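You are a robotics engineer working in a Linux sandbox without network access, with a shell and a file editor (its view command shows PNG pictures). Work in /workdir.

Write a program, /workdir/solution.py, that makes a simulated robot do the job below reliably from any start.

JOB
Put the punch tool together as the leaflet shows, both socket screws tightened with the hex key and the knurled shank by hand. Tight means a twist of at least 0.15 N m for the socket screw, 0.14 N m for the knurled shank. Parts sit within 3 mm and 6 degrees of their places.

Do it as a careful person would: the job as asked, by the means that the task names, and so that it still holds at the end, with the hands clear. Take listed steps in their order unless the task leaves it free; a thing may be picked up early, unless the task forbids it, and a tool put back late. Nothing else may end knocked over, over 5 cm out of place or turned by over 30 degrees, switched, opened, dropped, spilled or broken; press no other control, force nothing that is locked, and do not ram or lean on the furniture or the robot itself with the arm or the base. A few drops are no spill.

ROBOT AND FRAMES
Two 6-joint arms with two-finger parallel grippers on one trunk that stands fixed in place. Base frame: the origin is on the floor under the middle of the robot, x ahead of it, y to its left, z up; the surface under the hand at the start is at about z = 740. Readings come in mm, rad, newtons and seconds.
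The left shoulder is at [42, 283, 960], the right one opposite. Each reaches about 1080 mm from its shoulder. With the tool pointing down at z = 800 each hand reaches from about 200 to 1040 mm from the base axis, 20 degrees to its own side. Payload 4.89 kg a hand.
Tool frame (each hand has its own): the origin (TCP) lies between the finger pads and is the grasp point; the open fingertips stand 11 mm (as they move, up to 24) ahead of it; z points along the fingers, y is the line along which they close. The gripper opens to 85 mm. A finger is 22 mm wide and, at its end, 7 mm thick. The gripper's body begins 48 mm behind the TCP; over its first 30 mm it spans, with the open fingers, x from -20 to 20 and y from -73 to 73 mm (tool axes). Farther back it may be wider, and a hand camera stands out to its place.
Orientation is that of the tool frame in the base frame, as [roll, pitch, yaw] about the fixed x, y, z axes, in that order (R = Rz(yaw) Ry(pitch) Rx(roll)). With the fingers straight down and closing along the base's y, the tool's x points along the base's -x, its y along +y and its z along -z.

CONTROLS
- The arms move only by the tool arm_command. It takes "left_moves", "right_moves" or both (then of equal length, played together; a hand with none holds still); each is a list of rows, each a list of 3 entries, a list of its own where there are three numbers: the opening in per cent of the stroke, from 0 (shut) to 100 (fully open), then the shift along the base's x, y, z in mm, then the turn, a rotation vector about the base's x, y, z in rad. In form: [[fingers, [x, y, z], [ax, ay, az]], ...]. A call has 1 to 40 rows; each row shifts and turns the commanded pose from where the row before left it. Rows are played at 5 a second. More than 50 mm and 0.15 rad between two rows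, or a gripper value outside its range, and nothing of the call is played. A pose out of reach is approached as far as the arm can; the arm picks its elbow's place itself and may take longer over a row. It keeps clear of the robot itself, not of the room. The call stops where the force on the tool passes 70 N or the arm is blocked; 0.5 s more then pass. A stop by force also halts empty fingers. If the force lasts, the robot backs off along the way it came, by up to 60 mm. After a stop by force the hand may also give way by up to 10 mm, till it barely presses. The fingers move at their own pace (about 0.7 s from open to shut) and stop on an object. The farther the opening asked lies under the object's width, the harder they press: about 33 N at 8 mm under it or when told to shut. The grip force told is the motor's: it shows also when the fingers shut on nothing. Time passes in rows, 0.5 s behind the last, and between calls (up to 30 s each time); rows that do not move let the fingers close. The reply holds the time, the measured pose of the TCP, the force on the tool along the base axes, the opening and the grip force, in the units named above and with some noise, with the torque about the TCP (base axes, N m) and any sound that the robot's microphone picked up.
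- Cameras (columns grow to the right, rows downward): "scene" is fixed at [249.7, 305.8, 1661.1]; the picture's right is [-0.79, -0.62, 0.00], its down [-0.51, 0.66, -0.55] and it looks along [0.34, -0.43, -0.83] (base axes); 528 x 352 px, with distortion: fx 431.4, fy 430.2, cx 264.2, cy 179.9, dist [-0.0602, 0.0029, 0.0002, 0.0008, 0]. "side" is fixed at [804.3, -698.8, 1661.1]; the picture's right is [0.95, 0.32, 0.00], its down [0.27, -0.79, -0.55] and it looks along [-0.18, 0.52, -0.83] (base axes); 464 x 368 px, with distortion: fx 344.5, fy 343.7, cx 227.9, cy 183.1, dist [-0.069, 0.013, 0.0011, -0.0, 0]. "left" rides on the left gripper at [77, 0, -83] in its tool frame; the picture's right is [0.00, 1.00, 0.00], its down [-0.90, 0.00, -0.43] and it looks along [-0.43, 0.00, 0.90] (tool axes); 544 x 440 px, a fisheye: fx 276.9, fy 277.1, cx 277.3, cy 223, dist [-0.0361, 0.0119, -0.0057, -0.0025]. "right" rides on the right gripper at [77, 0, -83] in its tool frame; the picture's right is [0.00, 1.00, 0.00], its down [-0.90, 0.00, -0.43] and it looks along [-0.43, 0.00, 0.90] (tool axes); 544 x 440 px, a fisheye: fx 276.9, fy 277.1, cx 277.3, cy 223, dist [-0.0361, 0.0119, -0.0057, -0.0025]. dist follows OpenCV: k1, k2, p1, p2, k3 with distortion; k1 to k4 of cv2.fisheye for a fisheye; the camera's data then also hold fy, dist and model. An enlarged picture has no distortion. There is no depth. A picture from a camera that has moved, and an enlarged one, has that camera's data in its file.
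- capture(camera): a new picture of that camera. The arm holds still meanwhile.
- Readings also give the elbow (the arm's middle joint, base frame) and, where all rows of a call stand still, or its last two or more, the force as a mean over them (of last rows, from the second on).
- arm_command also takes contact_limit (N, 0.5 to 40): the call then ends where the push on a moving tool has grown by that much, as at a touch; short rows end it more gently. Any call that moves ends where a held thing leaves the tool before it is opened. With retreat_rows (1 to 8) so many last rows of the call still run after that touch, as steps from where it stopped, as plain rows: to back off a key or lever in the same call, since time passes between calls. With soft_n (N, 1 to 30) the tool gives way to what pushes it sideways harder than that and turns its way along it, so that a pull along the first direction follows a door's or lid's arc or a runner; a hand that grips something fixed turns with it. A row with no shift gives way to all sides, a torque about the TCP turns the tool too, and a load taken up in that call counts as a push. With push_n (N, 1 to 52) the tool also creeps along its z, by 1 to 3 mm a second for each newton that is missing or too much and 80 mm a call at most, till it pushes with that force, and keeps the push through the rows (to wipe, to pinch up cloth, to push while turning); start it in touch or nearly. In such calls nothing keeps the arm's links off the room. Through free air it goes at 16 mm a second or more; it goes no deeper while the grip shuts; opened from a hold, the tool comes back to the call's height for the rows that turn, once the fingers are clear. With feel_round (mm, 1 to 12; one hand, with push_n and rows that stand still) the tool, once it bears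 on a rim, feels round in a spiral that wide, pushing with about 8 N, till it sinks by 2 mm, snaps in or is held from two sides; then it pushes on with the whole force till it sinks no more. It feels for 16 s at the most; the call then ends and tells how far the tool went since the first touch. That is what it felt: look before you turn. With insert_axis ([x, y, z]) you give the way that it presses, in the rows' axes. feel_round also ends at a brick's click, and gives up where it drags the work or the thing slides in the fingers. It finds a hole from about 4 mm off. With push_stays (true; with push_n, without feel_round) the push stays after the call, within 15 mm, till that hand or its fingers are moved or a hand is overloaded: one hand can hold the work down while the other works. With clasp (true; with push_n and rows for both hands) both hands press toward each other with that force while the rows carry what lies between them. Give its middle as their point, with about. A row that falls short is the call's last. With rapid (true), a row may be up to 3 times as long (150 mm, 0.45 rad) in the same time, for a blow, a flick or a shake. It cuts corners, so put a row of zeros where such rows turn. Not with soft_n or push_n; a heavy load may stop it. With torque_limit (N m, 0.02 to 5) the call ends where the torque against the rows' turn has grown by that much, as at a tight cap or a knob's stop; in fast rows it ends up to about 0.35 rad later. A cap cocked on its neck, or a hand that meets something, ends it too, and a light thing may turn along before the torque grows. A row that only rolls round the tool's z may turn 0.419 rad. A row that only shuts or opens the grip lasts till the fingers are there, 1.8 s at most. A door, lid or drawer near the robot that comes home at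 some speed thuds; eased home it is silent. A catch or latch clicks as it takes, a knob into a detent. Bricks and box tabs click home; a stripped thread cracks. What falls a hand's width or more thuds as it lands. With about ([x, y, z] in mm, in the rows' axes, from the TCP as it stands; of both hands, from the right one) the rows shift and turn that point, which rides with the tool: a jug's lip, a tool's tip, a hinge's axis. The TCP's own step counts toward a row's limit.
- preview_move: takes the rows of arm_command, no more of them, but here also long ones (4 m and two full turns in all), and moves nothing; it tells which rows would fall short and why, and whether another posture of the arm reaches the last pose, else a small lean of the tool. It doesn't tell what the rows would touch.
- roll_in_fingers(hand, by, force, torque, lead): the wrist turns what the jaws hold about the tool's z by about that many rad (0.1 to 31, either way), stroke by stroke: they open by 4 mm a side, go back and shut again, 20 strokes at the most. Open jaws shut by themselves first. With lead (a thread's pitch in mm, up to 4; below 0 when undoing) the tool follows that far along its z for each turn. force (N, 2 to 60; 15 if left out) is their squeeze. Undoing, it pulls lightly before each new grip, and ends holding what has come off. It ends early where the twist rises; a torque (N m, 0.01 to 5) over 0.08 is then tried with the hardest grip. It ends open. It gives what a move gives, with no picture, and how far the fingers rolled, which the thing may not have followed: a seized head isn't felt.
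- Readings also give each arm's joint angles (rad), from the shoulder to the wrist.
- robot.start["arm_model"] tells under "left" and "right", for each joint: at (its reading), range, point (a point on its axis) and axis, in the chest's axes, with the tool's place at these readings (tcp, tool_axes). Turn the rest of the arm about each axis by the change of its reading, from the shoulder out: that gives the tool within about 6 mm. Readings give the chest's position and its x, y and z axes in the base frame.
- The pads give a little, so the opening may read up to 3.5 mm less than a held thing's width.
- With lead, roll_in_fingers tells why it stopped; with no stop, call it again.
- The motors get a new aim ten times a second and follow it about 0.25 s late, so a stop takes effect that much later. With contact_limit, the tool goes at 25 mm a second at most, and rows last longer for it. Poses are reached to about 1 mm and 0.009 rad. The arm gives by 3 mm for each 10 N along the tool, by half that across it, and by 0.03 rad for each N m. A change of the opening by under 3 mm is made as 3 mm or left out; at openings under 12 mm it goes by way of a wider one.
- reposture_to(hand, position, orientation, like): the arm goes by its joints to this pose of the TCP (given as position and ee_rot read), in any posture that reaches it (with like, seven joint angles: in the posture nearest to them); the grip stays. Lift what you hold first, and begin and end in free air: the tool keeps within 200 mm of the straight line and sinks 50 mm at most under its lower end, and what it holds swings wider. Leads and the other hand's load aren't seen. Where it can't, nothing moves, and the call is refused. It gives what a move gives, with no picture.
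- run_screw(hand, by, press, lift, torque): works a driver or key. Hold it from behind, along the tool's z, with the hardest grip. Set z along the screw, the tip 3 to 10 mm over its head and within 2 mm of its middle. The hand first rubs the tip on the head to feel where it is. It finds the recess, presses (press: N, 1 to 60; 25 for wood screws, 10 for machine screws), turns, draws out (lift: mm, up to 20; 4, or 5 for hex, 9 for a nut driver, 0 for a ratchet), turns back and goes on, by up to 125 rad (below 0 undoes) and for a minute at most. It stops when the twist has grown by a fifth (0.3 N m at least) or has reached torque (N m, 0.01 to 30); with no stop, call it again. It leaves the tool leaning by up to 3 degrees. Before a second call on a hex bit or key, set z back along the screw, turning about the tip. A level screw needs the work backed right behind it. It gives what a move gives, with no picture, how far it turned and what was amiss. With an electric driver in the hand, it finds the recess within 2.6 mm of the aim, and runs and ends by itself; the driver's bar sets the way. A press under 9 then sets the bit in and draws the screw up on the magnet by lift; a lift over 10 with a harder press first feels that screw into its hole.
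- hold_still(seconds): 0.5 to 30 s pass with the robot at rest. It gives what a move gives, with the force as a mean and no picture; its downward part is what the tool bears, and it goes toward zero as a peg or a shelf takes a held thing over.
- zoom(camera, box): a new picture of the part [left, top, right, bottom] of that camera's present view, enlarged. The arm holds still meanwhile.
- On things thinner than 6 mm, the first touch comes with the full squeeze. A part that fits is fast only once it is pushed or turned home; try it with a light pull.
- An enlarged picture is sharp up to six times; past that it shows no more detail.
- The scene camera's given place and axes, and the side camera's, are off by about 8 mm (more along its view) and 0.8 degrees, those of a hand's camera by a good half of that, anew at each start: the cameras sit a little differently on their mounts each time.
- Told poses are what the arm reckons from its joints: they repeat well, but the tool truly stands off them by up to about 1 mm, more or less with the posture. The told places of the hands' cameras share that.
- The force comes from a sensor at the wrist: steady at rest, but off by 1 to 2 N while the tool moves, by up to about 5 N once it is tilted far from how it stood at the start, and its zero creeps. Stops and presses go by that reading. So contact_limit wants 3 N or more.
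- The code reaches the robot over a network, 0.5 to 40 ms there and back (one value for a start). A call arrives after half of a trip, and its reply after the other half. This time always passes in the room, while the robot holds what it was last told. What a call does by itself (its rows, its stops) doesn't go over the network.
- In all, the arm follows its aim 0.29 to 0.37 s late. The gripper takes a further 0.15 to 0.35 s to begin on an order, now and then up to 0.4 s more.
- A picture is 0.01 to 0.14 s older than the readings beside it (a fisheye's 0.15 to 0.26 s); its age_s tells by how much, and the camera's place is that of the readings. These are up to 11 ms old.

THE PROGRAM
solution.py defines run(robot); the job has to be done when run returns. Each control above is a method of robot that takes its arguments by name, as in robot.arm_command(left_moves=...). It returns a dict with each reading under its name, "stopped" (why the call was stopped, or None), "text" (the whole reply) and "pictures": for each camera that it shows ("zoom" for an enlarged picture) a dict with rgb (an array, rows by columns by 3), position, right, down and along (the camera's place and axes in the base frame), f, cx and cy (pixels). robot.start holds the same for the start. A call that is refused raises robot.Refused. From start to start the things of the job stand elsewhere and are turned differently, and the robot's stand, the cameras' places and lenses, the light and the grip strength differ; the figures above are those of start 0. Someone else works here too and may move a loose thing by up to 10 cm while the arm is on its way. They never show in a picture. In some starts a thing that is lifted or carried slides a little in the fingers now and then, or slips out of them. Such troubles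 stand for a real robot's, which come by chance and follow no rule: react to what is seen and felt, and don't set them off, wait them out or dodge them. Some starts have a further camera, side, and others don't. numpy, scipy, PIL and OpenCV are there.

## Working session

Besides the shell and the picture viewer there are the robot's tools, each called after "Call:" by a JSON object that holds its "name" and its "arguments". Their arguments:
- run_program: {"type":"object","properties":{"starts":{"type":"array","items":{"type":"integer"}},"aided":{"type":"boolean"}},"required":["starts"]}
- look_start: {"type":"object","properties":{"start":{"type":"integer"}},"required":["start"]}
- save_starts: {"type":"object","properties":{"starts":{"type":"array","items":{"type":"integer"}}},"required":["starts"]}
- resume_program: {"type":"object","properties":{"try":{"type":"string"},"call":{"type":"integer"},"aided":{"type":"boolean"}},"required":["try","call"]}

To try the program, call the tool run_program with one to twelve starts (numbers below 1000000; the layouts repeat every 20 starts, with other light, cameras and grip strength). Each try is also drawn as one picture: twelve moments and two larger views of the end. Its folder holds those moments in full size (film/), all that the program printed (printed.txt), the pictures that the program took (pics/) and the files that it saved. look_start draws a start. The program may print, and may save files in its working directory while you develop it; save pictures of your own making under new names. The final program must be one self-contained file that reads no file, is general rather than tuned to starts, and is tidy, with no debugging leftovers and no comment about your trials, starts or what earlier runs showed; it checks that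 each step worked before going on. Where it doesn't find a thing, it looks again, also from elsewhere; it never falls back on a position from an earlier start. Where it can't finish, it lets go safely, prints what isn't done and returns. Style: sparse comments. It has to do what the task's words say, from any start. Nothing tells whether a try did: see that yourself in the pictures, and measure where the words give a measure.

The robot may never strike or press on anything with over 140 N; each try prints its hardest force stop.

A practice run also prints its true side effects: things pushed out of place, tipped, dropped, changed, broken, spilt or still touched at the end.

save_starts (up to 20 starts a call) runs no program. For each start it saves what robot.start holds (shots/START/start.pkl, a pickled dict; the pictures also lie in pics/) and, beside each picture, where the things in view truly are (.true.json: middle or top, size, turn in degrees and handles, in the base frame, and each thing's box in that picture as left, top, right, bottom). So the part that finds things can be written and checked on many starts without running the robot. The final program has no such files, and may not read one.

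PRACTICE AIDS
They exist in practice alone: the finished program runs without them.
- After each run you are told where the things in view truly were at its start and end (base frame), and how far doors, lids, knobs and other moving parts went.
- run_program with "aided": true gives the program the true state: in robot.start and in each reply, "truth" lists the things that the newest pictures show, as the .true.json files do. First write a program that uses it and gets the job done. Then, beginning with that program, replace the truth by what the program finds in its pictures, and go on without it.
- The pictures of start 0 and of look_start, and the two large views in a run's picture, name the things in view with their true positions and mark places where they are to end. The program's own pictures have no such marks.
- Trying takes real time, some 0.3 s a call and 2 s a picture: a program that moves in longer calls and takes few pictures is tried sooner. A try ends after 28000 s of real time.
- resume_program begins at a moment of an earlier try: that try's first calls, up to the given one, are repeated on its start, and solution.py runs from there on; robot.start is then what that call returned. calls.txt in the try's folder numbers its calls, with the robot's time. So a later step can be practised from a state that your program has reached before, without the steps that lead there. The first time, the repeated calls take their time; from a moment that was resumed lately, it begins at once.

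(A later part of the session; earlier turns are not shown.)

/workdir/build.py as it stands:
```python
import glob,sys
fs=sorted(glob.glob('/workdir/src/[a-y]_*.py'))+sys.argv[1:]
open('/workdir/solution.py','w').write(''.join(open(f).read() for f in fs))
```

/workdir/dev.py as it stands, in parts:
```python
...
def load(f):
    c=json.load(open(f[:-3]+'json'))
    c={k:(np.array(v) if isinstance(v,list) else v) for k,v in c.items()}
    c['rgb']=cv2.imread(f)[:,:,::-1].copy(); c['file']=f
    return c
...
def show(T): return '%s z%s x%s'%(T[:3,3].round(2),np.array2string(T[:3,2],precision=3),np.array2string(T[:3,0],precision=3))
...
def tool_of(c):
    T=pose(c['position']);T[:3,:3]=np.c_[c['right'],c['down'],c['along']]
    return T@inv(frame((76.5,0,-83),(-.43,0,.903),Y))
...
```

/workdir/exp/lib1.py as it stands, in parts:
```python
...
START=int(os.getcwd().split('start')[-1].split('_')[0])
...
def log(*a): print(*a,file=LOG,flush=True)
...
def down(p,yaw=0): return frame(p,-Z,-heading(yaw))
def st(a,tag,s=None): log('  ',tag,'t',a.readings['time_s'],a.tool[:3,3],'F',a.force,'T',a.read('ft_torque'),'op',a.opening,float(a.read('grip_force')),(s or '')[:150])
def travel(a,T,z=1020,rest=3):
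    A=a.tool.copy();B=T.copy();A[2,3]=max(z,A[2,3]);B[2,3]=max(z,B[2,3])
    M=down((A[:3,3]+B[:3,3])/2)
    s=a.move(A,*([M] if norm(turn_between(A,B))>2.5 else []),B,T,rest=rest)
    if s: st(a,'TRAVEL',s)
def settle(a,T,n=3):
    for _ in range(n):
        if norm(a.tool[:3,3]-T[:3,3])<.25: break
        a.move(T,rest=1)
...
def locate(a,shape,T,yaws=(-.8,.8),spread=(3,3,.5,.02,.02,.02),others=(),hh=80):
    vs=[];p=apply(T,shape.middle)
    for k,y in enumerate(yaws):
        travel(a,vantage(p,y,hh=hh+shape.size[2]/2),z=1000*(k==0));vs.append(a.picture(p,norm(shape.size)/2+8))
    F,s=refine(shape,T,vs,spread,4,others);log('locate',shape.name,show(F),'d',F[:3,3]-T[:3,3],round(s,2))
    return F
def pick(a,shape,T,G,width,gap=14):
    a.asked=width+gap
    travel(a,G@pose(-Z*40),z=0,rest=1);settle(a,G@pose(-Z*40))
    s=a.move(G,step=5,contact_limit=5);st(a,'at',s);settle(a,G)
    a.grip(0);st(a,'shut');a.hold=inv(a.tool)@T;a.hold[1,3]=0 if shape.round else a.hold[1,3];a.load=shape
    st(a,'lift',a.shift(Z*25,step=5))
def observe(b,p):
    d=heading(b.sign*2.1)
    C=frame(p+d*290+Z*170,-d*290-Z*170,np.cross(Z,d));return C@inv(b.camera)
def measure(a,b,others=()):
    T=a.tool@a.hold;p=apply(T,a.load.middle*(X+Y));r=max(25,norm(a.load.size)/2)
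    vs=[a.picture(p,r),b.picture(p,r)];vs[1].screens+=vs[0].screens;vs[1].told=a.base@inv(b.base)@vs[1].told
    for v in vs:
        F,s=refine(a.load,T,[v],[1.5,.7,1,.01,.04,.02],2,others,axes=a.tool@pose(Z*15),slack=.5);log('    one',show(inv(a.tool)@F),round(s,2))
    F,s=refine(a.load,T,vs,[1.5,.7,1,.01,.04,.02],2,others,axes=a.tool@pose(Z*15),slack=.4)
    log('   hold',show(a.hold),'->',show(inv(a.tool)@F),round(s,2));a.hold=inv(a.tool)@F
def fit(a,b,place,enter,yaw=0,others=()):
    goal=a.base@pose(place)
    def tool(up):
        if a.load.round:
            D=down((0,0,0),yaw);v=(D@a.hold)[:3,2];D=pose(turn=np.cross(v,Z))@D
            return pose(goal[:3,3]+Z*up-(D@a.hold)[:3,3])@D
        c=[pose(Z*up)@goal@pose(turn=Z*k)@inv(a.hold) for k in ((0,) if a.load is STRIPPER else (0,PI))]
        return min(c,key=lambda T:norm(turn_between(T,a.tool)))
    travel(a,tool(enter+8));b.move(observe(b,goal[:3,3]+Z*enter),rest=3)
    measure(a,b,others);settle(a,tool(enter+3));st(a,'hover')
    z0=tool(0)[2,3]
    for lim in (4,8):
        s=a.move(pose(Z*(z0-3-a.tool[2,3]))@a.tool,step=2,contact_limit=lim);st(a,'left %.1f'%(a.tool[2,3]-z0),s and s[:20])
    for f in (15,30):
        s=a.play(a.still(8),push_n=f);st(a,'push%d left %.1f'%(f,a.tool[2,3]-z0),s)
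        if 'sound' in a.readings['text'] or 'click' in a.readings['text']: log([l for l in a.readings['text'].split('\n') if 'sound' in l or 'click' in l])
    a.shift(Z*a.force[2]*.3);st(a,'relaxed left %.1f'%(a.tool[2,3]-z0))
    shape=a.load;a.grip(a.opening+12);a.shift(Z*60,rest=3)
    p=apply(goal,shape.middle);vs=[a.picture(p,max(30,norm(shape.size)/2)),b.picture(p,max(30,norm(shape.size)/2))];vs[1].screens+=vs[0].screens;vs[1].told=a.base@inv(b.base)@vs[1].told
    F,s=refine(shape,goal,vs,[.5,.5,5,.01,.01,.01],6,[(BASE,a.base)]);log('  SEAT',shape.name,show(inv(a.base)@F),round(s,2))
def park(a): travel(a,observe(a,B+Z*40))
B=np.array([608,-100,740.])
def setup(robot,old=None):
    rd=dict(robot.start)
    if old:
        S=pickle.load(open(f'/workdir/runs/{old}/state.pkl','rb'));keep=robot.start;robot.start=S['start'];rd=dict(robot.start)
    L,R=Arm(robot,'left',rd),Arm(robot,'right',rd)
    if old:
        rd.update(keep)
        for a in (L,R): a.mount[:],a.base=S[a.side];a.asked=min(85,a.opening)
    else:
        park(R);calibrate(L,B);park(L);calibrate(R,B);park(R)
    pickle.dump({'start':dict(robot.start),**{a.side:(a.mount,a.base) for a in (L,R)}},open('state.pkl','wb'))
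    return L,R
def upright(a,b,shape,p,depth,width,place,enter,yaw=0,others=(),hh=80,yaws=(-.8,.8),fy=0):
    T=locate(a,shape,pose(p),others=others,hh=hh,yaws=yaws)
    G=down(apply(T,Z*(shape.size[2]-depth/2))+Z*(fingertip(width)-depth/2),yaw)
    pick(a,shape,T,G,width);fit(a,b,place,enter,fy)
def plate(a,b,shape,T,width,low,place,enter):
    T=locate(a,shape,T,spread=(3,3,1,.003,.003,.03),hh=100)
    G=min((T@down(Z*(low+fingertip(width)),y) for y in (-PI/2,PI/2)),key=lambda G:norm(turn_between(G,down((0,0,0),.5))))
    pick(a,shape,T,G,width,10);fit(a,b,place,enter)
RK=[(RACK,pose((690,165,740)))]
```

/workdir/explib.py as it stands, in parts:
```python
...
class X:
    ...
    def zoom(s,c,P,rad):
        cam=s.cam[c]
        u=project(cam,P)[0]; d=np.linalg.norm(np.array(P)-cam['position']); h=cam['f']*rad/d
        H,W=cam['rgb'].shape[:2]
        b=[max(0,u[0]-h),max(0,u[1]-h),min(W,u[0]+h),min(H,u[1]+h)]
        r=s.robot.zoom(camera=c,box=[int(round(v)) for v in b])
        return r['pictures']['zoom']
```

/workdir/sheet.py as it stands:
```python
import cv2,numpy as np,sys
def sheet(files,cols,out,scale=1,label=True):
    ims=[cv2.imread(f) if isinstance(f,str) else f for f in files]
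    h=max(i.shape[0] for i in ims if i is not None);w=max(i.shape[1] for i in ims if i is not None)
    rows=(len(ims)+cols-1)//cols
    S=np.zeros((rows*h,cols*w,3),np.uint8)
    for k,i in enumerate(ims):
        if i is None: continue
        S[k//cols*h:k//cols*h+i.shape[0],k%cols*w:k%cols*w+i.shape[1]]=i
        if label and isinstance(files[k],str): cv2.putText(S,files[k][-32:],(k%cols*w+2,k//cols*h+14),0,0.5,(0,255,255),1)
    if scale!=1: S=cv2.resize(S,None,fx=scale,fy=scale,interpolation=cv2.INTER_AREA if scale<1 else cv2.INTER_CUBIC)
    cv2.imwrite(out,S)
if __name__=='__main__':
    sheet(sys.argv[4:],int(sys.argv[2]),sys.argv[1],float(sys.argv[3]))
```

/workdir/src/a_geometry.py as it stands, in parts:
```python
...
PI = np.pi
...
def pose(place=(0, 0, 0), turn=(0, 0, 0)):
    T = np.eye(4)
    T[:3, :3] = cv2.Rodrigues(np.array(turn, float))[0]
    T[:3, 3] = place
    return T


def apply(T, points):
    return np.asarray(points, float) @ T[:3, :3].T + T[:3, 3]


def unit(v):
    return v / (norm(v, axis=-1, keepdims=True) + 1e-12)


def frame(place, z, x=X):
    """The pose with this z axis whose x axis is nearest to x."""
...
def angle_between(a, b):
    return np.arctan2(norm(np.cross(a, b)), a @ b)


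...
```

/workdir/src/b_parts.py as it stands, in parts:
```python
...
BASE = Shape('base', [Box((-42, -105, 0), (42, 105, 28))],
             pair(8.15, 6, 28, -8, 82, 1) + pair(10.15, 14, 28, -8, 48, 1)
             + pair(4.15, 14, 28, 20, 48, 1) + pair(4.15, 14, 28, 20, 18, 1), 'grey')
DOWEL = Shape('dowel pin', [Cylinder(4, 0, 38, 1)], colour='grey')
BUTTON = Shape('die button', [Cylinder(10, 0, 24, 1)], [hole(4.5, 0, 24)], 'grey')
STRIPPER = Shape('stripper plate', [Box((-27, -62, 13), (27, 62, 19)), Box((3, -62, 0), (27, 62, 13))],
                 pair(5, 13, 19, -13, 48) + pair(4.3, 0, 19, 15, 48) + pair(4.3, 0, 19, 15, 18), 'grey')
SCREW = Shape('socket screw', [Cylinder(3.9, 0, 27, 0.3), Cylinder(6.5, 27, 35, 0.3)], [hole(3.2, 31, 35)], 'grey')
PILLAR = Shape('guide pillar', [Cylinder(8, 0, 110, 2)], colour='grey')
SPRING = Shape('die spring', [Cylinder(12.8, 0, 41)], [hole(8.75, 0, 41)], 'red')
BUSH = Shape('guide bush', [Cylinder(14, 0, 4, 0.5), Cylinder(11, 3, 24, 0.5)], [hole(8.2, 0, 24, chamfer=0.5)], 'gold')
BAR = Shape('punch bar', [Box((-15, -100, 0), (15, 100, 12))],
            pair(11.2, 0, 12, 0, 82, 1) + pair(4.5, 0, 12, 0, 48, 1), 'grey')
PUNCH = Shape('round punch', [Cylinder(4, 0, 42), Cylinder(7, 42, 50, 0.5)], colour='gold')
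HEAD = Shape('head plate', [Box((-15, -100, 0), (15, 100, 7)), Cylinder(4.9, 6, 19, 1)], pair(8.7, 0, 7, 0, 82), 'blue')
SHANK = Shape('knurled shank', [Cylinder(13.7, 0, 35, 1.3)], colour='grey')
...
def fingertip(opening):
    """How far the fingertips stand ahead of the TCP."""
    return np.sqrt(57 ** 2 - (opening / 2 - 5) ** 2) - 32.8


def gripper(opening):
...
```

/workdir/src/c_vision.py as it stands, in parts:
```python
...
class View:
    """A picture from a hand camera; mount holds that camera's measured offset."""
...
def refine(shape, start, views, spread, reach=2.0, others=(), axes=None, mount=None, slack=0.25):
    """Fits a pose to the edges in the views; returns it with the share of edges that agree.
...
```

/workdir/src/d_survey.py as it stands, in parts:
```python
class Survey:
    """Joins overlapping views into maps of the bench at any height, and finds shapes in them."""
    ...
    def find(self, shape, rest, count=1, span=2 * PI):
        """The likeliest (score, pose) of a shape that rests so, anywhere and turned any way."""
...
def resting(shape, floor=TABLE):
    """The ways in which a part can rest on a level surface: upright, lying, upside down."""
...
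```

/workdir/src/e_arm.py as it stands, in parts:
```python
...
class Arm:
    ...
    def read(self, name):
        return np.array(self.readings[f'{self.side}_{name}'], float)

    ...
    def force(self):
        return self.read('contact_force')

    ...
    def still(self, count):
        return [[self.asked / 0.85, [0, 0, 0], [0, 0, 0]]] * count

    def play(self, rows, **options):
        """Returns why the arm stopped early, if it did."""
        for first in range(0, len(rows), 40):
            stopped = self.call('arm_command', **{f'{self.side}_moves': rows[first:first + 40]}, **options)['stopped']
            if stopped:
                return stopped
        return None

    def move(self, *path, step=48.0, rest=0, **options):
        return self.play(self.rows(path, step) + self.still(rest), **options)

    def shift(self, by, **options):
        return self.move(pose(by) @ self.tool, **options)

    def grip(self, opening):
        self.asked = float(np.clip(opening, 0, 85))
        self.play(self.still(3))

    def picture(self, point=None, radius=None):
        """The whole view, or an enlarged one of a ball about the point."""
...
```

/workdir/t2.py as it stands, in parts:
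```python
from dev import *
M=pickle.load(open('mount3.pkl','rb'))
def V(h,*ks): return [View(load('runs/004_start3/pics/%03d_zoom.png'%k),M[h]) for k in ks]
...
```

```bash
cd /workdir && cut -c1-170 runs/009_start3/log.txt | sed 's/  */ /g'
```

```text
cal left [605.69 -99.36 739.33] z[ 0.002 -0. 1. ] 0.5945547891878785 [ 0.42 -0.05 2.8 0. -0. -0.01]
 TRAVEL t 31.7 [499.9 84.6 899.4] F [-3.4 -0.9 -3.1] T [-0.28 -0.13 0.44] op 85.2 0.0 stopped in row 38 (left hand): the arm was blocked (forearm on something outside
cal right [ 607.58 -100.06 739.68] z[0.002 0.001 1. ] 0.5754972093546997 [-1.28 -0.44 3.83 0.01 0. -0. ]
locate dowel pin [662.81 190.53 753.92] z[ 0.002 -0. 1. ] d [-2.19 0.53 -0.08] 0.65
 at t 78.2 [663.2 190.5 801.7] F [ 0.5 -0.8 0.6] T [0.09 0.06 0.02] op 22.4 0.1 
 shut t 83.1 [662.9 189.5 801.7] F [0.5 0. 0.2] T [0.01 0.06 0. ] op 8.0 40.6 
 lift t 84.9 [662.6 189.6 827.3] F [ 0. -0.9 -0.3] T [ 0.13 0.01 -0.01] op 8.0 41.3 
 one [-0.79 0.53 48.58] z[-0.005 0.011 -1. ] 0.55
 one [-0.27 -0.21 48.3 ] z[-0.006 0.004 -1. ] 0.39
 hold [-0.24 0. 47.79] z[ 0.005 0.003 -1. ] -> [-0.9 0.57 48.99] z[-0.008 0.01 -1. ] 0.51
 hover t 94.9 [ 625.4 -148. 818.8] F [-0.2 -0.3 -0.6] T [ 0.04 -0.07 0. ] op 8.0 40.3 
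 left 11.6 t 96.5 [ 625.2 -147.9 813.8] F [ 0.7 -0.7 0.2] T [0.07 0.05 0.03] op 8.0 40.9 stopped in row 6 (le
 left 11.6 t 97.9 [ 625.2 -147.9 813.8] F [ 0.9 -0.8 0.4] T [0.09 0.07 0.03] op 8.0 41.2 stopped in row 4 (le
 push15 left 7.8 t 100.2 [ 625.5 -148.6 810. ] F [-0.8 1.3 14.9] T [0.11 0.1 0.03] op 8.0 40.9 
 push30 left -1.0 t 102.5 [ 627.5 -148.4 801.2] F [ 0. 3.5 24.4] T [0.25 0.05 0. ] op 8.0 41.1 
 relaxed left -1.0 t 103.3 [ 627.6 -148.3 801.2] F [ 3.1 0.6 11. ] T [ 0.17 -0.12 0.01] op 8.0 41.3 
 SEAT dowel pin [ 19.07 -47.81 18.09] z[ 0.003 -0.005 1. ] 0.23
locate dowel pin [662.88 240.29 754.03] z[0.003 0.001 1. ] d [-2.12 0.29 0.03] 0.64
 at t 124.1 [663.1 240.3 801.9] F [ 0.2 -0.6 0.2] T [0.11 0.02 0.02] op 20.4 0.2 
 shut t 129.1 [662.2 240.5 801.7] F [ 0.8 -1.1 -0.4] T [ 0.1 0.1 -0.01] op 8.0 41.1 
 lift t 130.9 [662.5 240.2 826.6] F [ 0.3 -0.9 -0.9] T [0.14 0.03 0.01] op 8.0 40.9 
 one [-1.04 0.35 48.6 ] z[-0.016 -0.005 -1. ] 0.44
 one [-0.92 0.03 47.87] z[ 0.005 0.002 -1. ] 0.44
 hold [-0.25 0. 47.68] z[-0.012 0.002 -1. ] -> [-0.99 0.38 48.15] z[-0.008 -0.005 -1. ] 0.47
 hover t 141.5 [624.7 -51.9 818.6] F [-0.1 -0.8 -0.2] T [ 0.13 -0.03 0.01] op 8.0 40.9 
 left 12.1 t 143.1 [624.5 -51.7 813.6] F [ 0.5 -1.5 1.1] T [0.23 0.03 0.01] op 8.0 40.6 stopped in row 5 (le
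 left 10.7 t 144.5 [625. -51.9 812.2] F [ 2.4 -1.6 -2.4] T [0.08 0.02 0.02] op 8.0 41.1 stopped in row 4 (le
 push15 left 9.2 t 146.8 [625. -52.2 810.7] F [-0.5 0. 15.3] T [0.23 0.14 0.03] op 8.0 41.1 
 push30 left 0.0 t 149.0 [627. -52.2 801.5] F [-0.1 2.7 24.2] T [0.21 0. 0.03] op 8.0 41.5 
 relaxed left -0.1 t 149.9 [627. -52.1 801.4] F [ 3.6 0.5 10.2] T [ 0.14 -0.16 0.01] op 8.0 40.3 
 SEAT dowel pin [21.42 48.05 20.46] z[ 0.033 -0.005 0.999] 0.52
 TRAVEL t 160.8 [500.3 85.5 901.4] F [-3. -1.2 -3.3] T [-0.32 -0.12 0.42] op 20.4 0.0 stopped in row 28 (left hand): the arm was blocked (forearm on something outsid
locate die button [ 418.66 -205.91 739.79] z[ 0.002 -0.001 1. ] d [-0.34 0.09 -0.21] 0.68
 at t 179.5 [ 418.5 -205.2 779.1] F [-0.1 -0.2 0.1] T [ 0.05 -0.01 -0.01] op 33.6 0.1 
 shut t 184.5 [ 418.1 -206.3 779.2] F [ 0. 0.1 -0.2] T [-0.02 0. 0. ] op 19.6 40.8 
 lift t 186.3 [ 418.3 -206.7 804.5] F [-0.1 -0.7 -1. ] T [ 0.1 -0.01 -0.03] op 19.6 40.7 
 one [-0.49 0.05 39.74] z[-0.006 -0.003 -1. ] 0.67
 one [-0.67 -0. 39.32] z[-0.004 -0.004 -1. ] 0.58
 hold [-0.44 0. 39.41] z[-0.005 -0.002 -1. ] -> [-0.59 0. 39.58] z[-0.004 -0.004 -1. ] 0.66
 hover t 195.1 [599.2 -52.1 810. ] F [-0.1 0.1 -0.3] T [-0.01 -0.01 0.01] op 19.6 40.6 
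 left 12.4 t 196.5 [598.9 -52.3 805.6] F [0.2 0.3 0.6] T [ 0.04 -0.06 0.01] op 19.6 40.3 stopped in row 4 (ri
 left 10.4 t 198.0 [599.4 -52. 803.6] F [0. 0.4 0.4] T [-0.02 -0.12 0.03] op 19.6 40.5 stopped in row 5 (ri
 push15 left 8.5 t 200.3 [599.5 -51.6 801.7] F [-3.9 -1.5 14.8] T [-0.09 0.02 0.02] op 19.6 40.7 
 push30 left -1.0 t 202.5 [600.9 -51.5 792.2] F [-0.6 -2.6 25.5] T [-0.09 -0.03 0.03] op 18.4 40.5 
 relaxed left -1.1 t 203.4 [600.9 -51.6 792.1] F [ 4.5 -0.1 8.9] T [-0.11 -0.08 0. ] op 18.4 40.6 
 SEAT die button [-7.37 48.59 17.84] z[0.045 0.004 0.999] 0.63
locate die button [ 507.32 -398.72 739.79] z[-0.001 -0.001 1. ] d [ 0.32 0.28 -0.21] 0.67
 at t 224.2 [ 507.1 -399.1 778.7] F [-0.3 0. 0.7] T [ 0. -0.04 0.02] op 33.6 0.1 
 shut t 229.3 [ 506.9 -399.4 779.1] F [-0.4 -0.1 0.1] T [-0.01 -0.06 -0.02] op 20.0 40.6 
 lift t 231.1 [ 506.6 -398.9 804.4] F [-0.2 -0.1 -0.4] T [ 0.01 -0.03 0.02] op 20.0 40.6 
 one [-0.41 0. 39.28] z[ 0.001 0.008 -1. ] 0.69
 one [-1.73 0.24 39.21] z[-0.005 0.006 -1. ] 0.57
 hold [-0.62 0. 39.32] z[ 0.006 0.006 -1. ] -> [-1.21 0.15 39.42] z[ 0. 0.008 -1. ] 0.66
 hover t 239.9 [ 598.5 -149.4 809.8] F [ 0. 0.3 -0.3] T [-0.03 -0.03 -0.02] op 20.0 41.3 
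 left 12.7 t 241.4 [ 598.7 -149.4 805.9] F [-0.2 0.4 0.4] T [-0.06 -0.09 0.01] op 20.0 40.8 stopped in row 4 (ri
 left 12.4 t 242.7 [ 599. -149.2 805.6] F [1.2 1. 0.2] T [-0.02 -0.11 -0.01] op 20.0 40.9 stopped in row 4 (ri
 push15 left 9.6 t 244.9 [ 599.3 -148.9 802.8] F [-1.8 1.4 14.6] T [0.05 0. 0.02] op 20.0 40.7 
 push30 left 1.6 t 247.2 [ 600.6 -148.5 794.8] F [-1. -1.7 25. ] T [-0.11 -0.07 -0.11] op 19.6 41.1 
 relaxed left 1.6 t 248.0 [ 600.6 -148.6 794.8] F [1.5 1.7 7.1] T [-0.17 -0.2 -0.21] op 19.6 41.1 
 SEAT die button [ -7.69 -48.09 20.89] z[ 0.032 -0.01 0.999] 0.61
locate stripper plate [485.18 -53.45 738.73] z[-0.001 -0. 1. ] d [ 0.18 0.55 -1.27] 0.55
 at t 269.8 [484.8 -53.5 765.1] F [-0.1 0.2 1.2] T [-0.06 -0.02 0.02] op 64.4 0.0 
 shut t 275.3 [484.6 -52.8 765.5] F [0.1 0. 0.5] T [-0.02 -0.01 0.02] op 54.0 40.4 
 lift t 277.1 [484.8 -52.7 790.1] F [-0.4 0.3 -5.9] T [-0.02 -0.08 0. ] op 54.0 40.6 
 one [-0.37 -0.15 28.89] z[ 0.076 -0.002 -0.997] 0.33
 one [ 1.22 -0.23 26.71] z[-0.012 0.008 -1. ] 0.18
 hold [ 0.85 -0.18 26.77] z[ 0. 0. -1.] -> [ 1.2 -0.14 25.65] z[ 0.009 -0.002 -1. ] 0.21
 hover t 290.3 [ 612.9 -101.5 820. ] F [ 3.8 1.5 -6.3] T [ 0.03 -0.09 0.01] op 54.0 41.6 
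 left 22.2 t 291.8 [ 612.5 -101.6 815.5] F [ 0.8 1. -5.6] T [-0.02 0.01 0.01] op 54.0 40.3 stopped in row 5 (ri
 left 9.7 t 294.4 [ 612.3 -101.1 803. ] F [ 1.1 0.7 -4.3] T [-0.07 0. -0.05] op 54.0 41.1 stopped in row 10 (r
 push15 left 8.2 t 296.7 [ 612.5 -100.7 801.5] F [-0.3 -1.4 10.6] T [-0.45 0.12 -0.01] op 54.0 40.6 
 push30 left 8.0 t 298.9 [ 612.4 -100.7 801.3] F [-4.4 -3.4 24.3] T [-0.35 0.15 -0.06] op 54.0 41.1 
 relaxed left 8.0 t 299.8 [ 612.4 -100.8 801.3] F [ 0.7 -1.6 7. ] T [-0.07 -0.06 0.07] op 54.0 40.9 
 SEAT stripper plate [ 4.48 -0.4 30.17] z[0.04 0.017 0.999] 0.57
```

```bash
cd /workdir && grep -v -e ' at t' -e ' lift t' -e relaxed -e ' one ' runs/009_start23/log.txt | sed 's/  */ /g; s/ T \[[^]]*\]//; s/stopped in row/s/' | cut -c1-130; cat runs/009_start23/calls.txt | sed -n 8,14p | cut -c1-400
```

```text
cal left [605.85 -99.95 739.4 ] z[ 0.001 -0. 1. ] 0.5161692771636177 [-3.07 -7.51 -2. 0.01 -0. 0. ]
 TRAVEL t 31.3 [500.6 84.4 900.4] F [-3.6 1.2 -2. ] op 85.1 0.1 s 38 (left hand): the arm was blocked (forearm on something outsid
cal right [607.52 -99.91 739.92] z[ 0.001 -0. 1. ] 0.5295756256832015 [ 2.14 1.55 6.69 0. 0.01 -0.01]
locate guide pillar [713.05 189.59 753.68] z[0. 0.003 1. ] d [-1.95 -0.41 -0.32] 0.48
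 shut t 80.5 [713.4 189.4 859.8] F [ 0.1 -0.6 -0.2] op 16.1 40.7 
 hold [ -0.47 0. 106.12] z[ 0.003 -0. -1. ] -> [ -0. -0.37 106.41] z[ 0.003 0.006 -1. ] 0.52
 hover t 91.5 [ 598.2 -182.5 877.1] F [ 0.1 -0.5 -1.6] op 16.1 40.5 
 left -0.9 t 95.3 [ 597.8 -182.2 850.9] F [-0.4 -0.4 0. ] op 16.1 40.4 s 15 (l
 left -0.9 t 96.3 [ 597.8 -182.2 850.9] F [-0.1 -0.1 2.6] op 16.1 41.2 
 push15 left -0.8 t 98.5 [ 598.5 -182.4 851. ] F [-1.5 1.6 13.8] op 16.1 41.0 
 push30 left -11.0 t 100.7 [ 598.7 -182.6 840.8] F [-0.3 2.3 20.8] op 15.6 40.3 
 SEAT guide pillar [ -7.47 -82.19 5.13] z[0.002 0.002 1. ] 0.5
locate guide pillar [713.07 239.49 753.73] z[0. 0.002 1. ] d [-1.93 -0.51 -0.27] 0.5
 shut t 126.0 [713.1 240.3 859.5] F [ 0.2 -0.8 0.3] op 16.1 40.4 
 hold [ 0.66 0. 105.78] z[-0.002 -0.004 -1. ] -> [ 1.24 -0.33 105.95] z[-0.006 0.006 -1. ] 0.51
 hover t 138.4 [598.7 -17.4 876.9] F [-0.2 -0.9 -1.6] op 16.1 40.9 
 left 19.1 t 140.1 [598.3 -17.7 870.5] F [-0.4 -1.2 -2. ] op 16.1 40.8 s 6 (le
 left -0.8 t 143.1 [599.2 -18.1 850.6] F [-0.2 0.3 3.7] op 16.1 40.9 
 push15 left -0.8 t 145.3 [599.3 -18.3 850.6] F [-1.4 0.6 12.8] op 16.1 41.3 
 push30 left -8.1 t 147.5 [600.6 -18.3 843.3] F [-0.8 1.7 22.2] op 15.6 41.0 
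 SEAT guide pillar [-7.93 81.96 4.89] z[0.002 0.001 1. ] 0.49
 TRAVEL t 159.0 [499.3 85.4 899.8] F [-3. 1.6 -2.2] op 27.9 0.0 s 27 (left hand): the arm was blocked (forearm on something outsid
locate die spring [ 441. -321. 740.] z[0. 0. 1.] d [0. 0. 0.] 0.0
 shut t 176.9 [ 441. -321.3 787.5] F [-0.2 0.2 -0.2] op 23.5 40.8 
 hold [ 0.1 0. 47.5] z[-0.002 0.002 -1. ] -> [ 1.42 0.14 47.2 ] z[ 0.001 0.002 -1. ] 0.56
 hover t 188.1 [600.9 -17.1 906.3] F [-0.1 0.1 -1. ] op 23.5 40.7 
 left 0.3 t 198.8 [601.2 -17.4 815.4] F [0. 0.1 0.4] op 23.5 41.1 s 8 (ri
 left 0.3 t 200.2 [601.1 -17.4 815.4] F [0.2 0.2 0.3] op 23.5 41.0 s 2 (ri
 push15 left 0.3 t 202.4 [601.2 -17.3 815.4] F [-3.5 -0.7 13.3] op 23.5 40.4 
 push30 left -0.8 t 204.6 [601.5 -17.2 814.3] F [-7. -1.3 29.6] op 23.5 40.7 
 SEAT die spring [-7.68 82.89 28.61] z[-0.004 0.003 1. ] 0.51
locate die spring [ 750.8 -136.97 739.85] z[-0.002 -0.001 1. ] d [-0.2 1.03 -0.15] 0.71
 shut t 227.5 [ 750.6 -137. 787.4] F [0.1 0.5 0.1] op 24.0 40.9 
 hold [-0.53 0. 47.55] z[ 0.009 -0.006 -1. ] -> [-1.18 0.38 47.56] z[-0. -0.005 -1. ] 0.53
 hover t 238.3 [ 597.8 -182. 907. ] F [ 0.1 0.5 -1.1] op 24.0 41.1 
 left 0.0 t 249.1 [ 598. -182. 815.5] F [-0.2 0.7 -0.1] op 24.0 40.9 s 8 (ri
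 left 0.0 t 250.5 [ 598. -181.9 815.5] F [0. 0.8 0.6] op 24.0 40.6 s 2 (ri
 push15 left -0.1 t 252.7 [ 598.1 -181.8 815.4] F [-3.3 -1.2 14. ] op 24.0 40.3 
 push30 left -0.8 t 254.9 [ 598.2 -181.8 814.7] F [-6.8 0.6 28.6] op 23.5 40.4 
 SEAT die spring [ -7.54 -81.69 28.07] z[-0.002 0.001 1. ] 0.51
locate guide bush [ 415.43 -431.01 739.95] z[-0.001 -0.001 1. ] d [-0.57 0.99 -0.05] 0.65
 shut t 280.4 [ 415. -430.9 772.7] F [-0.1 0.2 -0.1] op 22.0 40.6 
 hold [-0.53 0. 32.75] z[ 0.004 0.003 -1. ] -> [-0.45 0.25 32.68] z[ 0.003 -0. -1. ] 0.62
 hover t 292.5 [599.7 -18.8 892.2] F [-0.3 0.5 -0.5] op 22.0 41.0 
 left 0.2 t 298.4 [599.4 -18.7 841.8] F [0.2 0. 0.9] op 22.0 40.4 s 27 (r
 left 0.2 t 299.4 [599.6 -18.6 841.8] F [-1.2 -0.4 7. ] op 22.0 40.6 
 push15 left 0.2 t 301.6 [599.7 -18.5 841.8] F [-2.8 -1.7 15.7] op 22.0 40.3 
 push30 left -5.2 t 303.9 [599.9 -18.3 836.4] F [-4.2 -3.9 29.9] op 22.0 41.0 
 SEAT guide bush [-8.21 81.92 69.82] z[-0.001 -0.001 1. ] 0.5
locate guide bush [ 595.08 -509.2 740.21] z[ 0. -0. 1.] d [0.08 0.8 0.21] 0.66
 shut t 330.2 [ 594.9 -509.7 773.4] F [-0.1 0.5 -0.1] op 21.6 41.2 
 hold [-0.24 0. 33.19] z[ 0.002 0.003 -1. ] -> [-0.09 0.43 33.86] z[-0.004 0. -1. ] 0.6
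 hover t 341.7 [ 599.1 -182.7 892.5] F [ 0. 0.4 -0.1] op 21.6 40.8 
 left -0.4 t 347.8 [ 599.1 -182. 842.4] F [0.5 0. 0.4] op 21.6 40.8 s 27 (r
 left -0.4 t 348.9 [ 599.1 -182. 842.4] F [-0.4 -0.1 4.8] op 21.6 41.2 
 push15 left -0.5 t 351.1 [ 599.4 -181.9 842.3] F [-2.4 -0.7 14.5] op 21.6 41.3 
 push30 left -6.1 t 353.3 [ 599.9 -181.7 836.7] F [-3.9 -0.3 28.7] op 21.6 40.8 
 SEAT guide bush [ -7.85 -81.44 69.65] z[-0.001 0. 1. ] 0.49
locate punch bar [ 701.43 -380.59 759.97] z[-0.001 -0.001 1. ] d [-0.57 0.41 -0.03] 0.52
 shut t 378.4 [ 700.7 -379.8 783.1] F [ 0.1 0. -0.3] op 29.9 40.3 
 hold [ 0.99 -0.71 23.13] z[-0.006 0.002 -1. ] -> [ 1.5 -0.18 23.45] z[-0.002 0.01 -1. ] 0.44
 hover t 389.7 [599.3 -97.5 881.8] F [ 0.1 0.5 -4.7] op 29.9 40.4 
 left 18.0 t 393.7 [599.3 -98.2 854.4] F [ 0.4 0.4 -3.6] op 29.9 41.1 s 17 (r
 left 18.0 t 394.9 [599.4 -98.2 854.4] F [ 0.2 0.2 -2.8] op 29.9 40.4 s 4 (ri
 push15 left 16.9 t 397.1 [599.7 -98.3 853.3] F [-1.2 -2.2 11.1] op 29.9 40.8 
 push30 left 13.2 t 399.4 [600.1 -98. 849.6] F [-3.7 -3.4 24.2] op 29.9 40.6 
 SEAT punch bar [-7.92 0.77 86.28] z[-0.002 -0.01 1. ] 0.4
8 21.3 s arm_command
9 21.3 s zoom
10 31.3 s arm_command
11 39.5 s arm_command
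12 39.6 s zoom
13 43.6 s arm_command
14 43.6 s zoom
```

View /workdir/runs/009_start23/film.png

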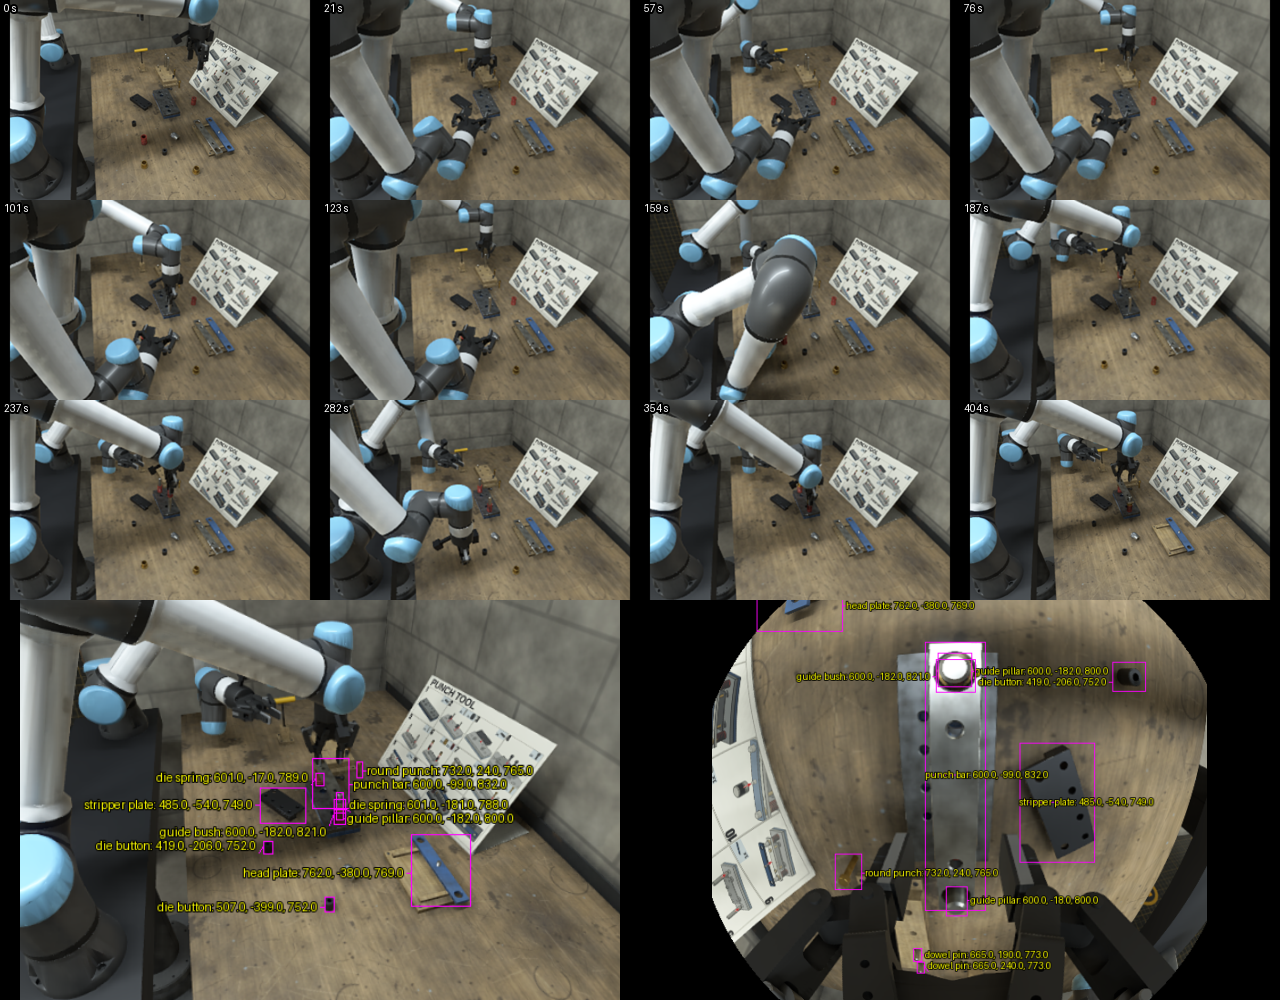

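```bash
cd /workdir && python3 - <<'E'
from dev import *
M=pickle.load(open('mount3.pkl','rb'))
vs=[]
for n in '03_right 10_right 14_right 21_right 39_left 45_left'.split():
    c=load(f'runs/004_start3/pics/0{n}.png');vs.append(View(c,M[n[3:]],[(gripper(85),tool_of(c))]))
S=Survey(vs)
for sh in (SCREW,SHANK):
    for sc,T in S.find(sh,resting(sh)[1],3): print(sh.name,round(sc,2),show(T))
for f in sorted(glob.glob('runs/009_start23/pics/*zoom.png'))[20:23]: print(f,show(tool_of(load(f))))
E
python3 sheet.py /tmp/a.png 4 .6 runs/004_start3/pics/0{22,23,53}_zoom.png runs/004_start3/pics/052_left.png $(ls runs/009_start3/pics/*zoom.png | sed -n '11,14p;23,26p;35,38p')
```

```text
socket screw 1.0 [654.66  35.2  743.88] z[ 0.763 -0.64   0.096] x[ 0.073 -0.062 -0.995]
socket screw 0.95 [811.51  24.61 743.88] z[-0.058  0.994  0.096] x[-0.006  0.096 -0.995]
socket screw 0.92 [449.5  -39.19 743.88] z[-0.285  0.954  0.096] x[-0.027  0.092 -0.995]
knurled shank 1.01 [ 585.71 -354.71  753.7 ] z[-0.44   0.898  0.   ] x[-0.  0. -1.]
knurled shank 0.97 [468.8   -8.01 753.7 ] z[-0.874 -0.485  0.   ] x[-0. -0. -1.]
knurled shank 0.96 [ 578.89 -174.52  753.7 ] z[-0.051 -0.999  0.   ] x[-0. -0. -1.]
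runs/009_start23/pics/103_zoom.png [ 487.34 -207.69  999.77] z[ 0.497  0.861 -0.11 ] x[0.042 0.102 0.994]
runs/009_start23/pics/105_zoom.png [ 486.55 -209.08  999.26] z[ 0.476  0.871 -0.121] x[0.025 0.124 0.992]
runs/009_start23/pics/120_zoom.png [599.59 -17.59 911.67] z[ 0.002  0.002 -1.   ] x[-1.    -0.003 -0.002]
```

View /tmp/a.png

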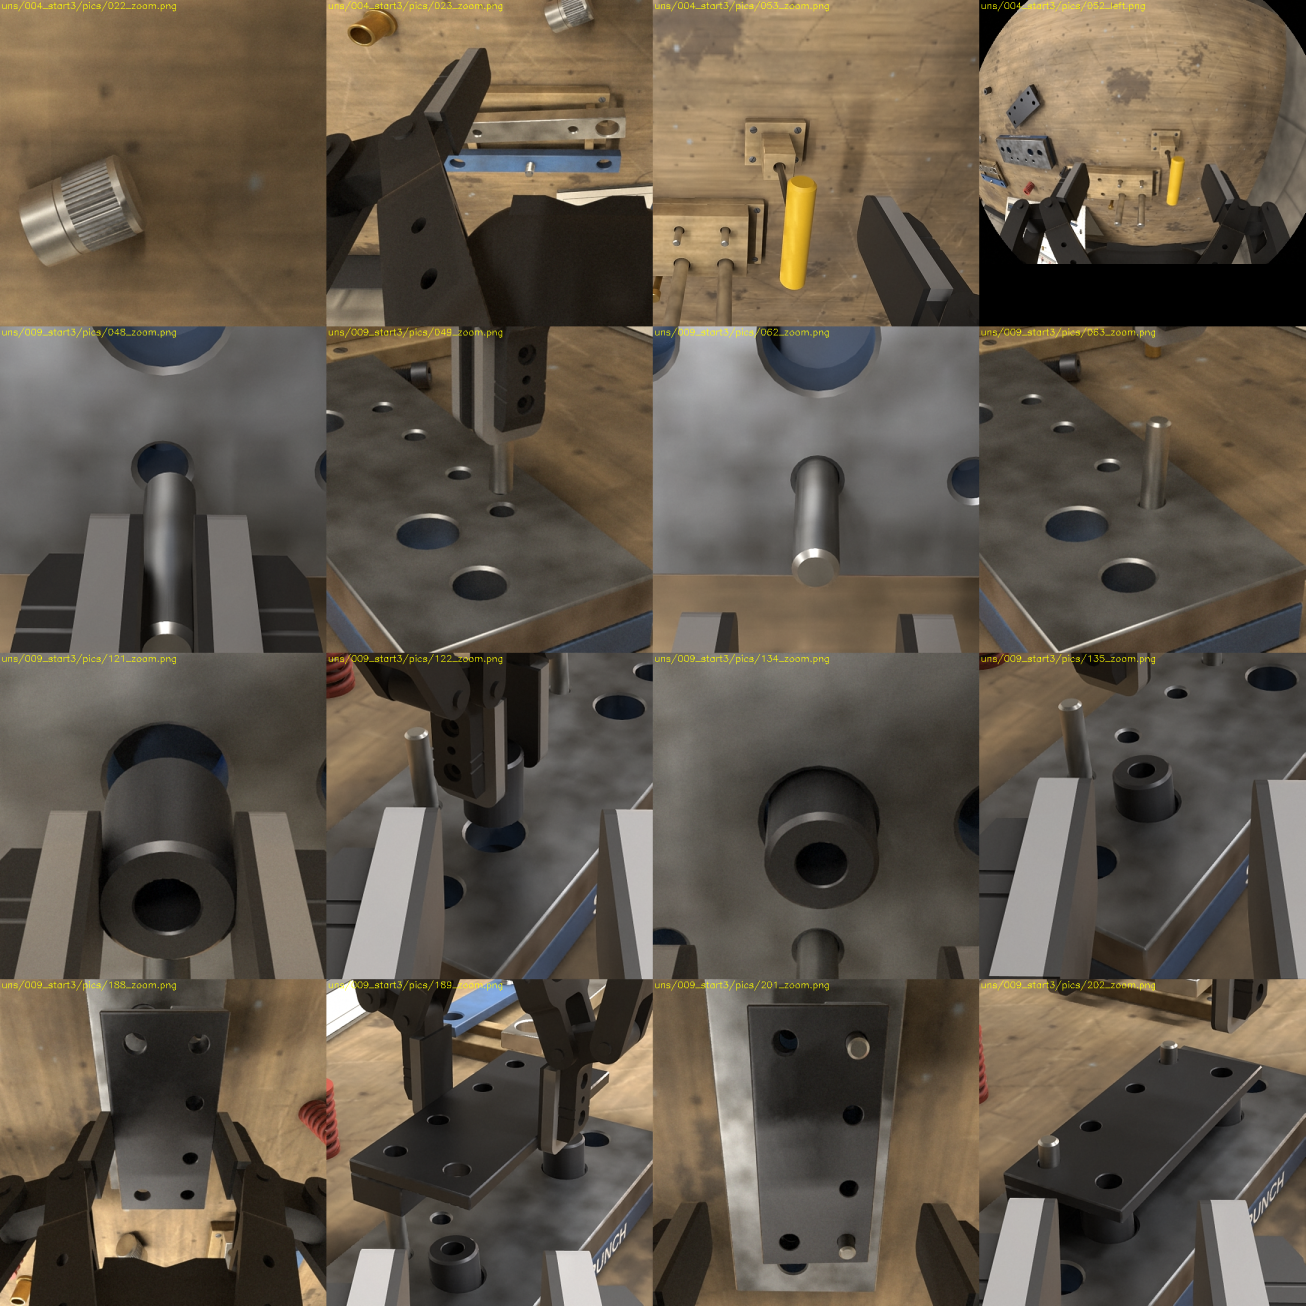

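```bash
cd /workdir && sed -i 's/self.play(self.still(3))/self.play(self.still(1))/' src/e_arm.py && python3 - <<'E'
s=open('exp/lib1.py').read()
s=s.replace("C=frame(p+d*290+Z*170,-d*290-Z*170,np.cross(Z,d))","C=frame(p*(X+Y)+d*350+Z*990,-d*350-Z*(990-p[2]),-np.cross(Z,d))")
i=s.index("    for lim in (4,8):");j=s.index("def park")
s=s[:i]+'''    for lim in (4,8):
        s=a.move(pose(Z*(z0-3-a.tool[2,3]))@a.tool,step=4,contact_limit=lim);st(a,'left %.1f'%(a.tool[2,3]-z0),s and s[:20])
        if a.tool[2,3]-z0<1: break
    s=a.play(a.still(6),push_n=force);st(a,'push left %.1f'%(a.tool[2,3]-z0),s)
    a.shift(Z*a.force[2]*.45);st(a,'relaxed left %.1f'%(a.tool[2,3]-z0))
    if keep: return
    shape=a.load;a.grip(a.opening+12);st(a,'open');a.shift(Z*50,rest=3)
    seat(a,b,shape,goal)
def seat(a,b,shape,goal):
    p=apply(goal,shape.middle);vs=[a.picture(p,max(40,norm(shape.size)/2)),b.picture(p,max(40,norm(shape.size)/2))];vs[1].screens+=vs[0].screens;vs[1].told=a.base@inv(b.base)@vs[1].told
    F,s=refine(shape,goal,vs,[.5,.5,5,.01,.01,.01],6,[(BASE,a.base)]);log('  SEAT',shape.name,show(inv(a.base)@F),round(s,2))
def press(a,b,shape,place,top,proud,yaw=0,off=(0,0,0)):
    goal=a.base@pose(place);G=down(apply(goal,Z*top+off)+Z*fingertip(0),yaw);z0=G[2,3]
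    a.grip(0);a.move(pose(Z*(proud+4))@G,rest=1);settle(a,pose(Z*(proud+4))@G)
    s=a.shift(-Z*(proud+6),step=4,contact_limit=5);st(a,'touch left %.1f'%(a.tool[2,3]-z0))
    for f in (20,35,52,52):
        s=a.play(a.still(7),push_n=f);st(a,'press%d left %.1f'%(f,a.tool[2,3]-z0),s);extra(a)
    a.shift(Z*60,step=10,rest=3);seat(a,b,shape,goal)
def extra(a):
    for l in a.readings['text'].split('\\n'):
        if l and not l.startswith(('left_','right_','chest','time_s','left joints','right joints')): log('      TEXT',l[:600])
def stand(a,shape,T,grab,phi,width,low):
    u=unit(T[:3,2]*(X+Y));p=apply(T,Z*grab);p[2]=740+low
    G=frame(p,-Z*np.cos(phi)-u*np.sin(phi),Z)@pose((11,0,-fingertip(width)))
    a.asked=width+12;travel(a,pose(Z*50)@G,z=960);settle(a,pose(Z*50)@G)
    s=a.move(G,step=4,contact_limit=4);st(a,'at %s'%(a.tool[:3,3]-G[:3,3]),s)
    a.grip(0);st(a,'shut');a.hold=inv(a.tool)@T;a.hold[1,3]=0;a.load=shape
    st(a,'lift',a.shift(Z*25,step=5));a.shift(Z*150)
'''+s[j:]
s=s.replace("def fit(a,b,place,enter,yaw=0,others=()):","def fit(a,b,place,enter,yaw=0,others=(),force=15,keep=False):")
s=s.replace("D=pose(turn=np.cross(v,Z))@D","D=pose(turn=unit(np.cross(v,Z))*angle_between(v,Z))@D")
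s=s.replace("    if s: st(a,'TRAVEL',s)","    if s or norm(a.tool[:3,3]-T[:3,3])>5: st(a,'TRAVEL',s);extra(a)")
s=s.replace("r=max(25,norm(a.load.size)/2)","r=max(45,norm(a.load.size)/2)")
s=s.replace("a.grip(0);st(a,'shut');a.hold=inv(a.tool)@T;a.hold[1,3]=0 if","a.grip(0);st(a,'shut');a.hold=inv(a.tool)@T;a.hold[1,3]=0 if")
open('exp/lib1.py','w').write(s)
E
cat > exp/e2.py <<'E'
def run(robot):
    L,R=setup(robot)
    if START in (3,43):
        for y,s in ((190,-1),(240,1)):
            upright(L,R,DOWEL,(665,y,754),14,8,(20,48*s,14),14,others=RK,hh=110)
            press(L,R,DOWEL,(20,48*s,14),38,14,off=(0,3.5*(s>0),0))
        park(L)
        for p,s in (((419,-206,740),1),((507,-399,740),-1)):
            upright(R,L,BUTTON,p,8.5,20,(-8,48*s,14),14)
            press(R,L,BUTTON,(-8,48*s,14),24,14)
        plate(R,L,STRIPPER,pose((485,-54,740),Z*np.radians(118+90)),54,3,(5,0,28),24)
        park(R)
        upright(L,R,SCREW,(715,90,754),7,13,(20,-18,28),19,others=RK,hh=110)
        T=locate(L,SCREW,frame((654.66,35.2,743.88),(.763,-.64,.096)),spread=(3,3,.3,.01,.01,.1),hh=120)
        stand(L,SCREW,T,31,.8,13,1);fit(L,R,(20,18,38),9,yaw=2.44,force=1)
    if START in (23,63):
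        for y,s in ((190,-1),(240,1)): upright(L,R,PILLAR,(715,y,754),28,16,(-8,82*s,5),23,others=RK,yaw=.9)
        park(L)
        for p,s in (((441,-321,740),1),((751,-138,740),-1)): upright(R,L,SPRING,p,17,25.6,(-8,82*s,28),87,hh=120)
        for p,s in (((416,-432,740),1),((595,-510,740),-1)): upright(R,L,BUSH,p,15,22,(-8,82*s,69),46)
        plate(R,L,BAR,pose((702,-381,760),Z*.05),30,-4,(-8,0,73),42)
        press(R,L,BAR,(-8,0,73),12,22,yaw=PI/2)
        upright(R,L,PUNCH,(732,24,740),7.5,14,(-8,-48,43),42,hh=100)
        plate(R,L,HEAD,pose((762,-380,760)),30,-4,(-8,0,93),22)
        T=locate(R,SHANK,frame((585.71,-354.71,753.7),(-.44,.898,0)),spread=(3,3,.3,.01,.01,.1))
        stand(R,SHANK,T,24,.8,27,2)
        fit(R,L,(-100,-200,0),0,yaw=-1.1,force=3)
E
python3 build.py exp/lib1.py exp/e2.py
```

```text
(no output)
```

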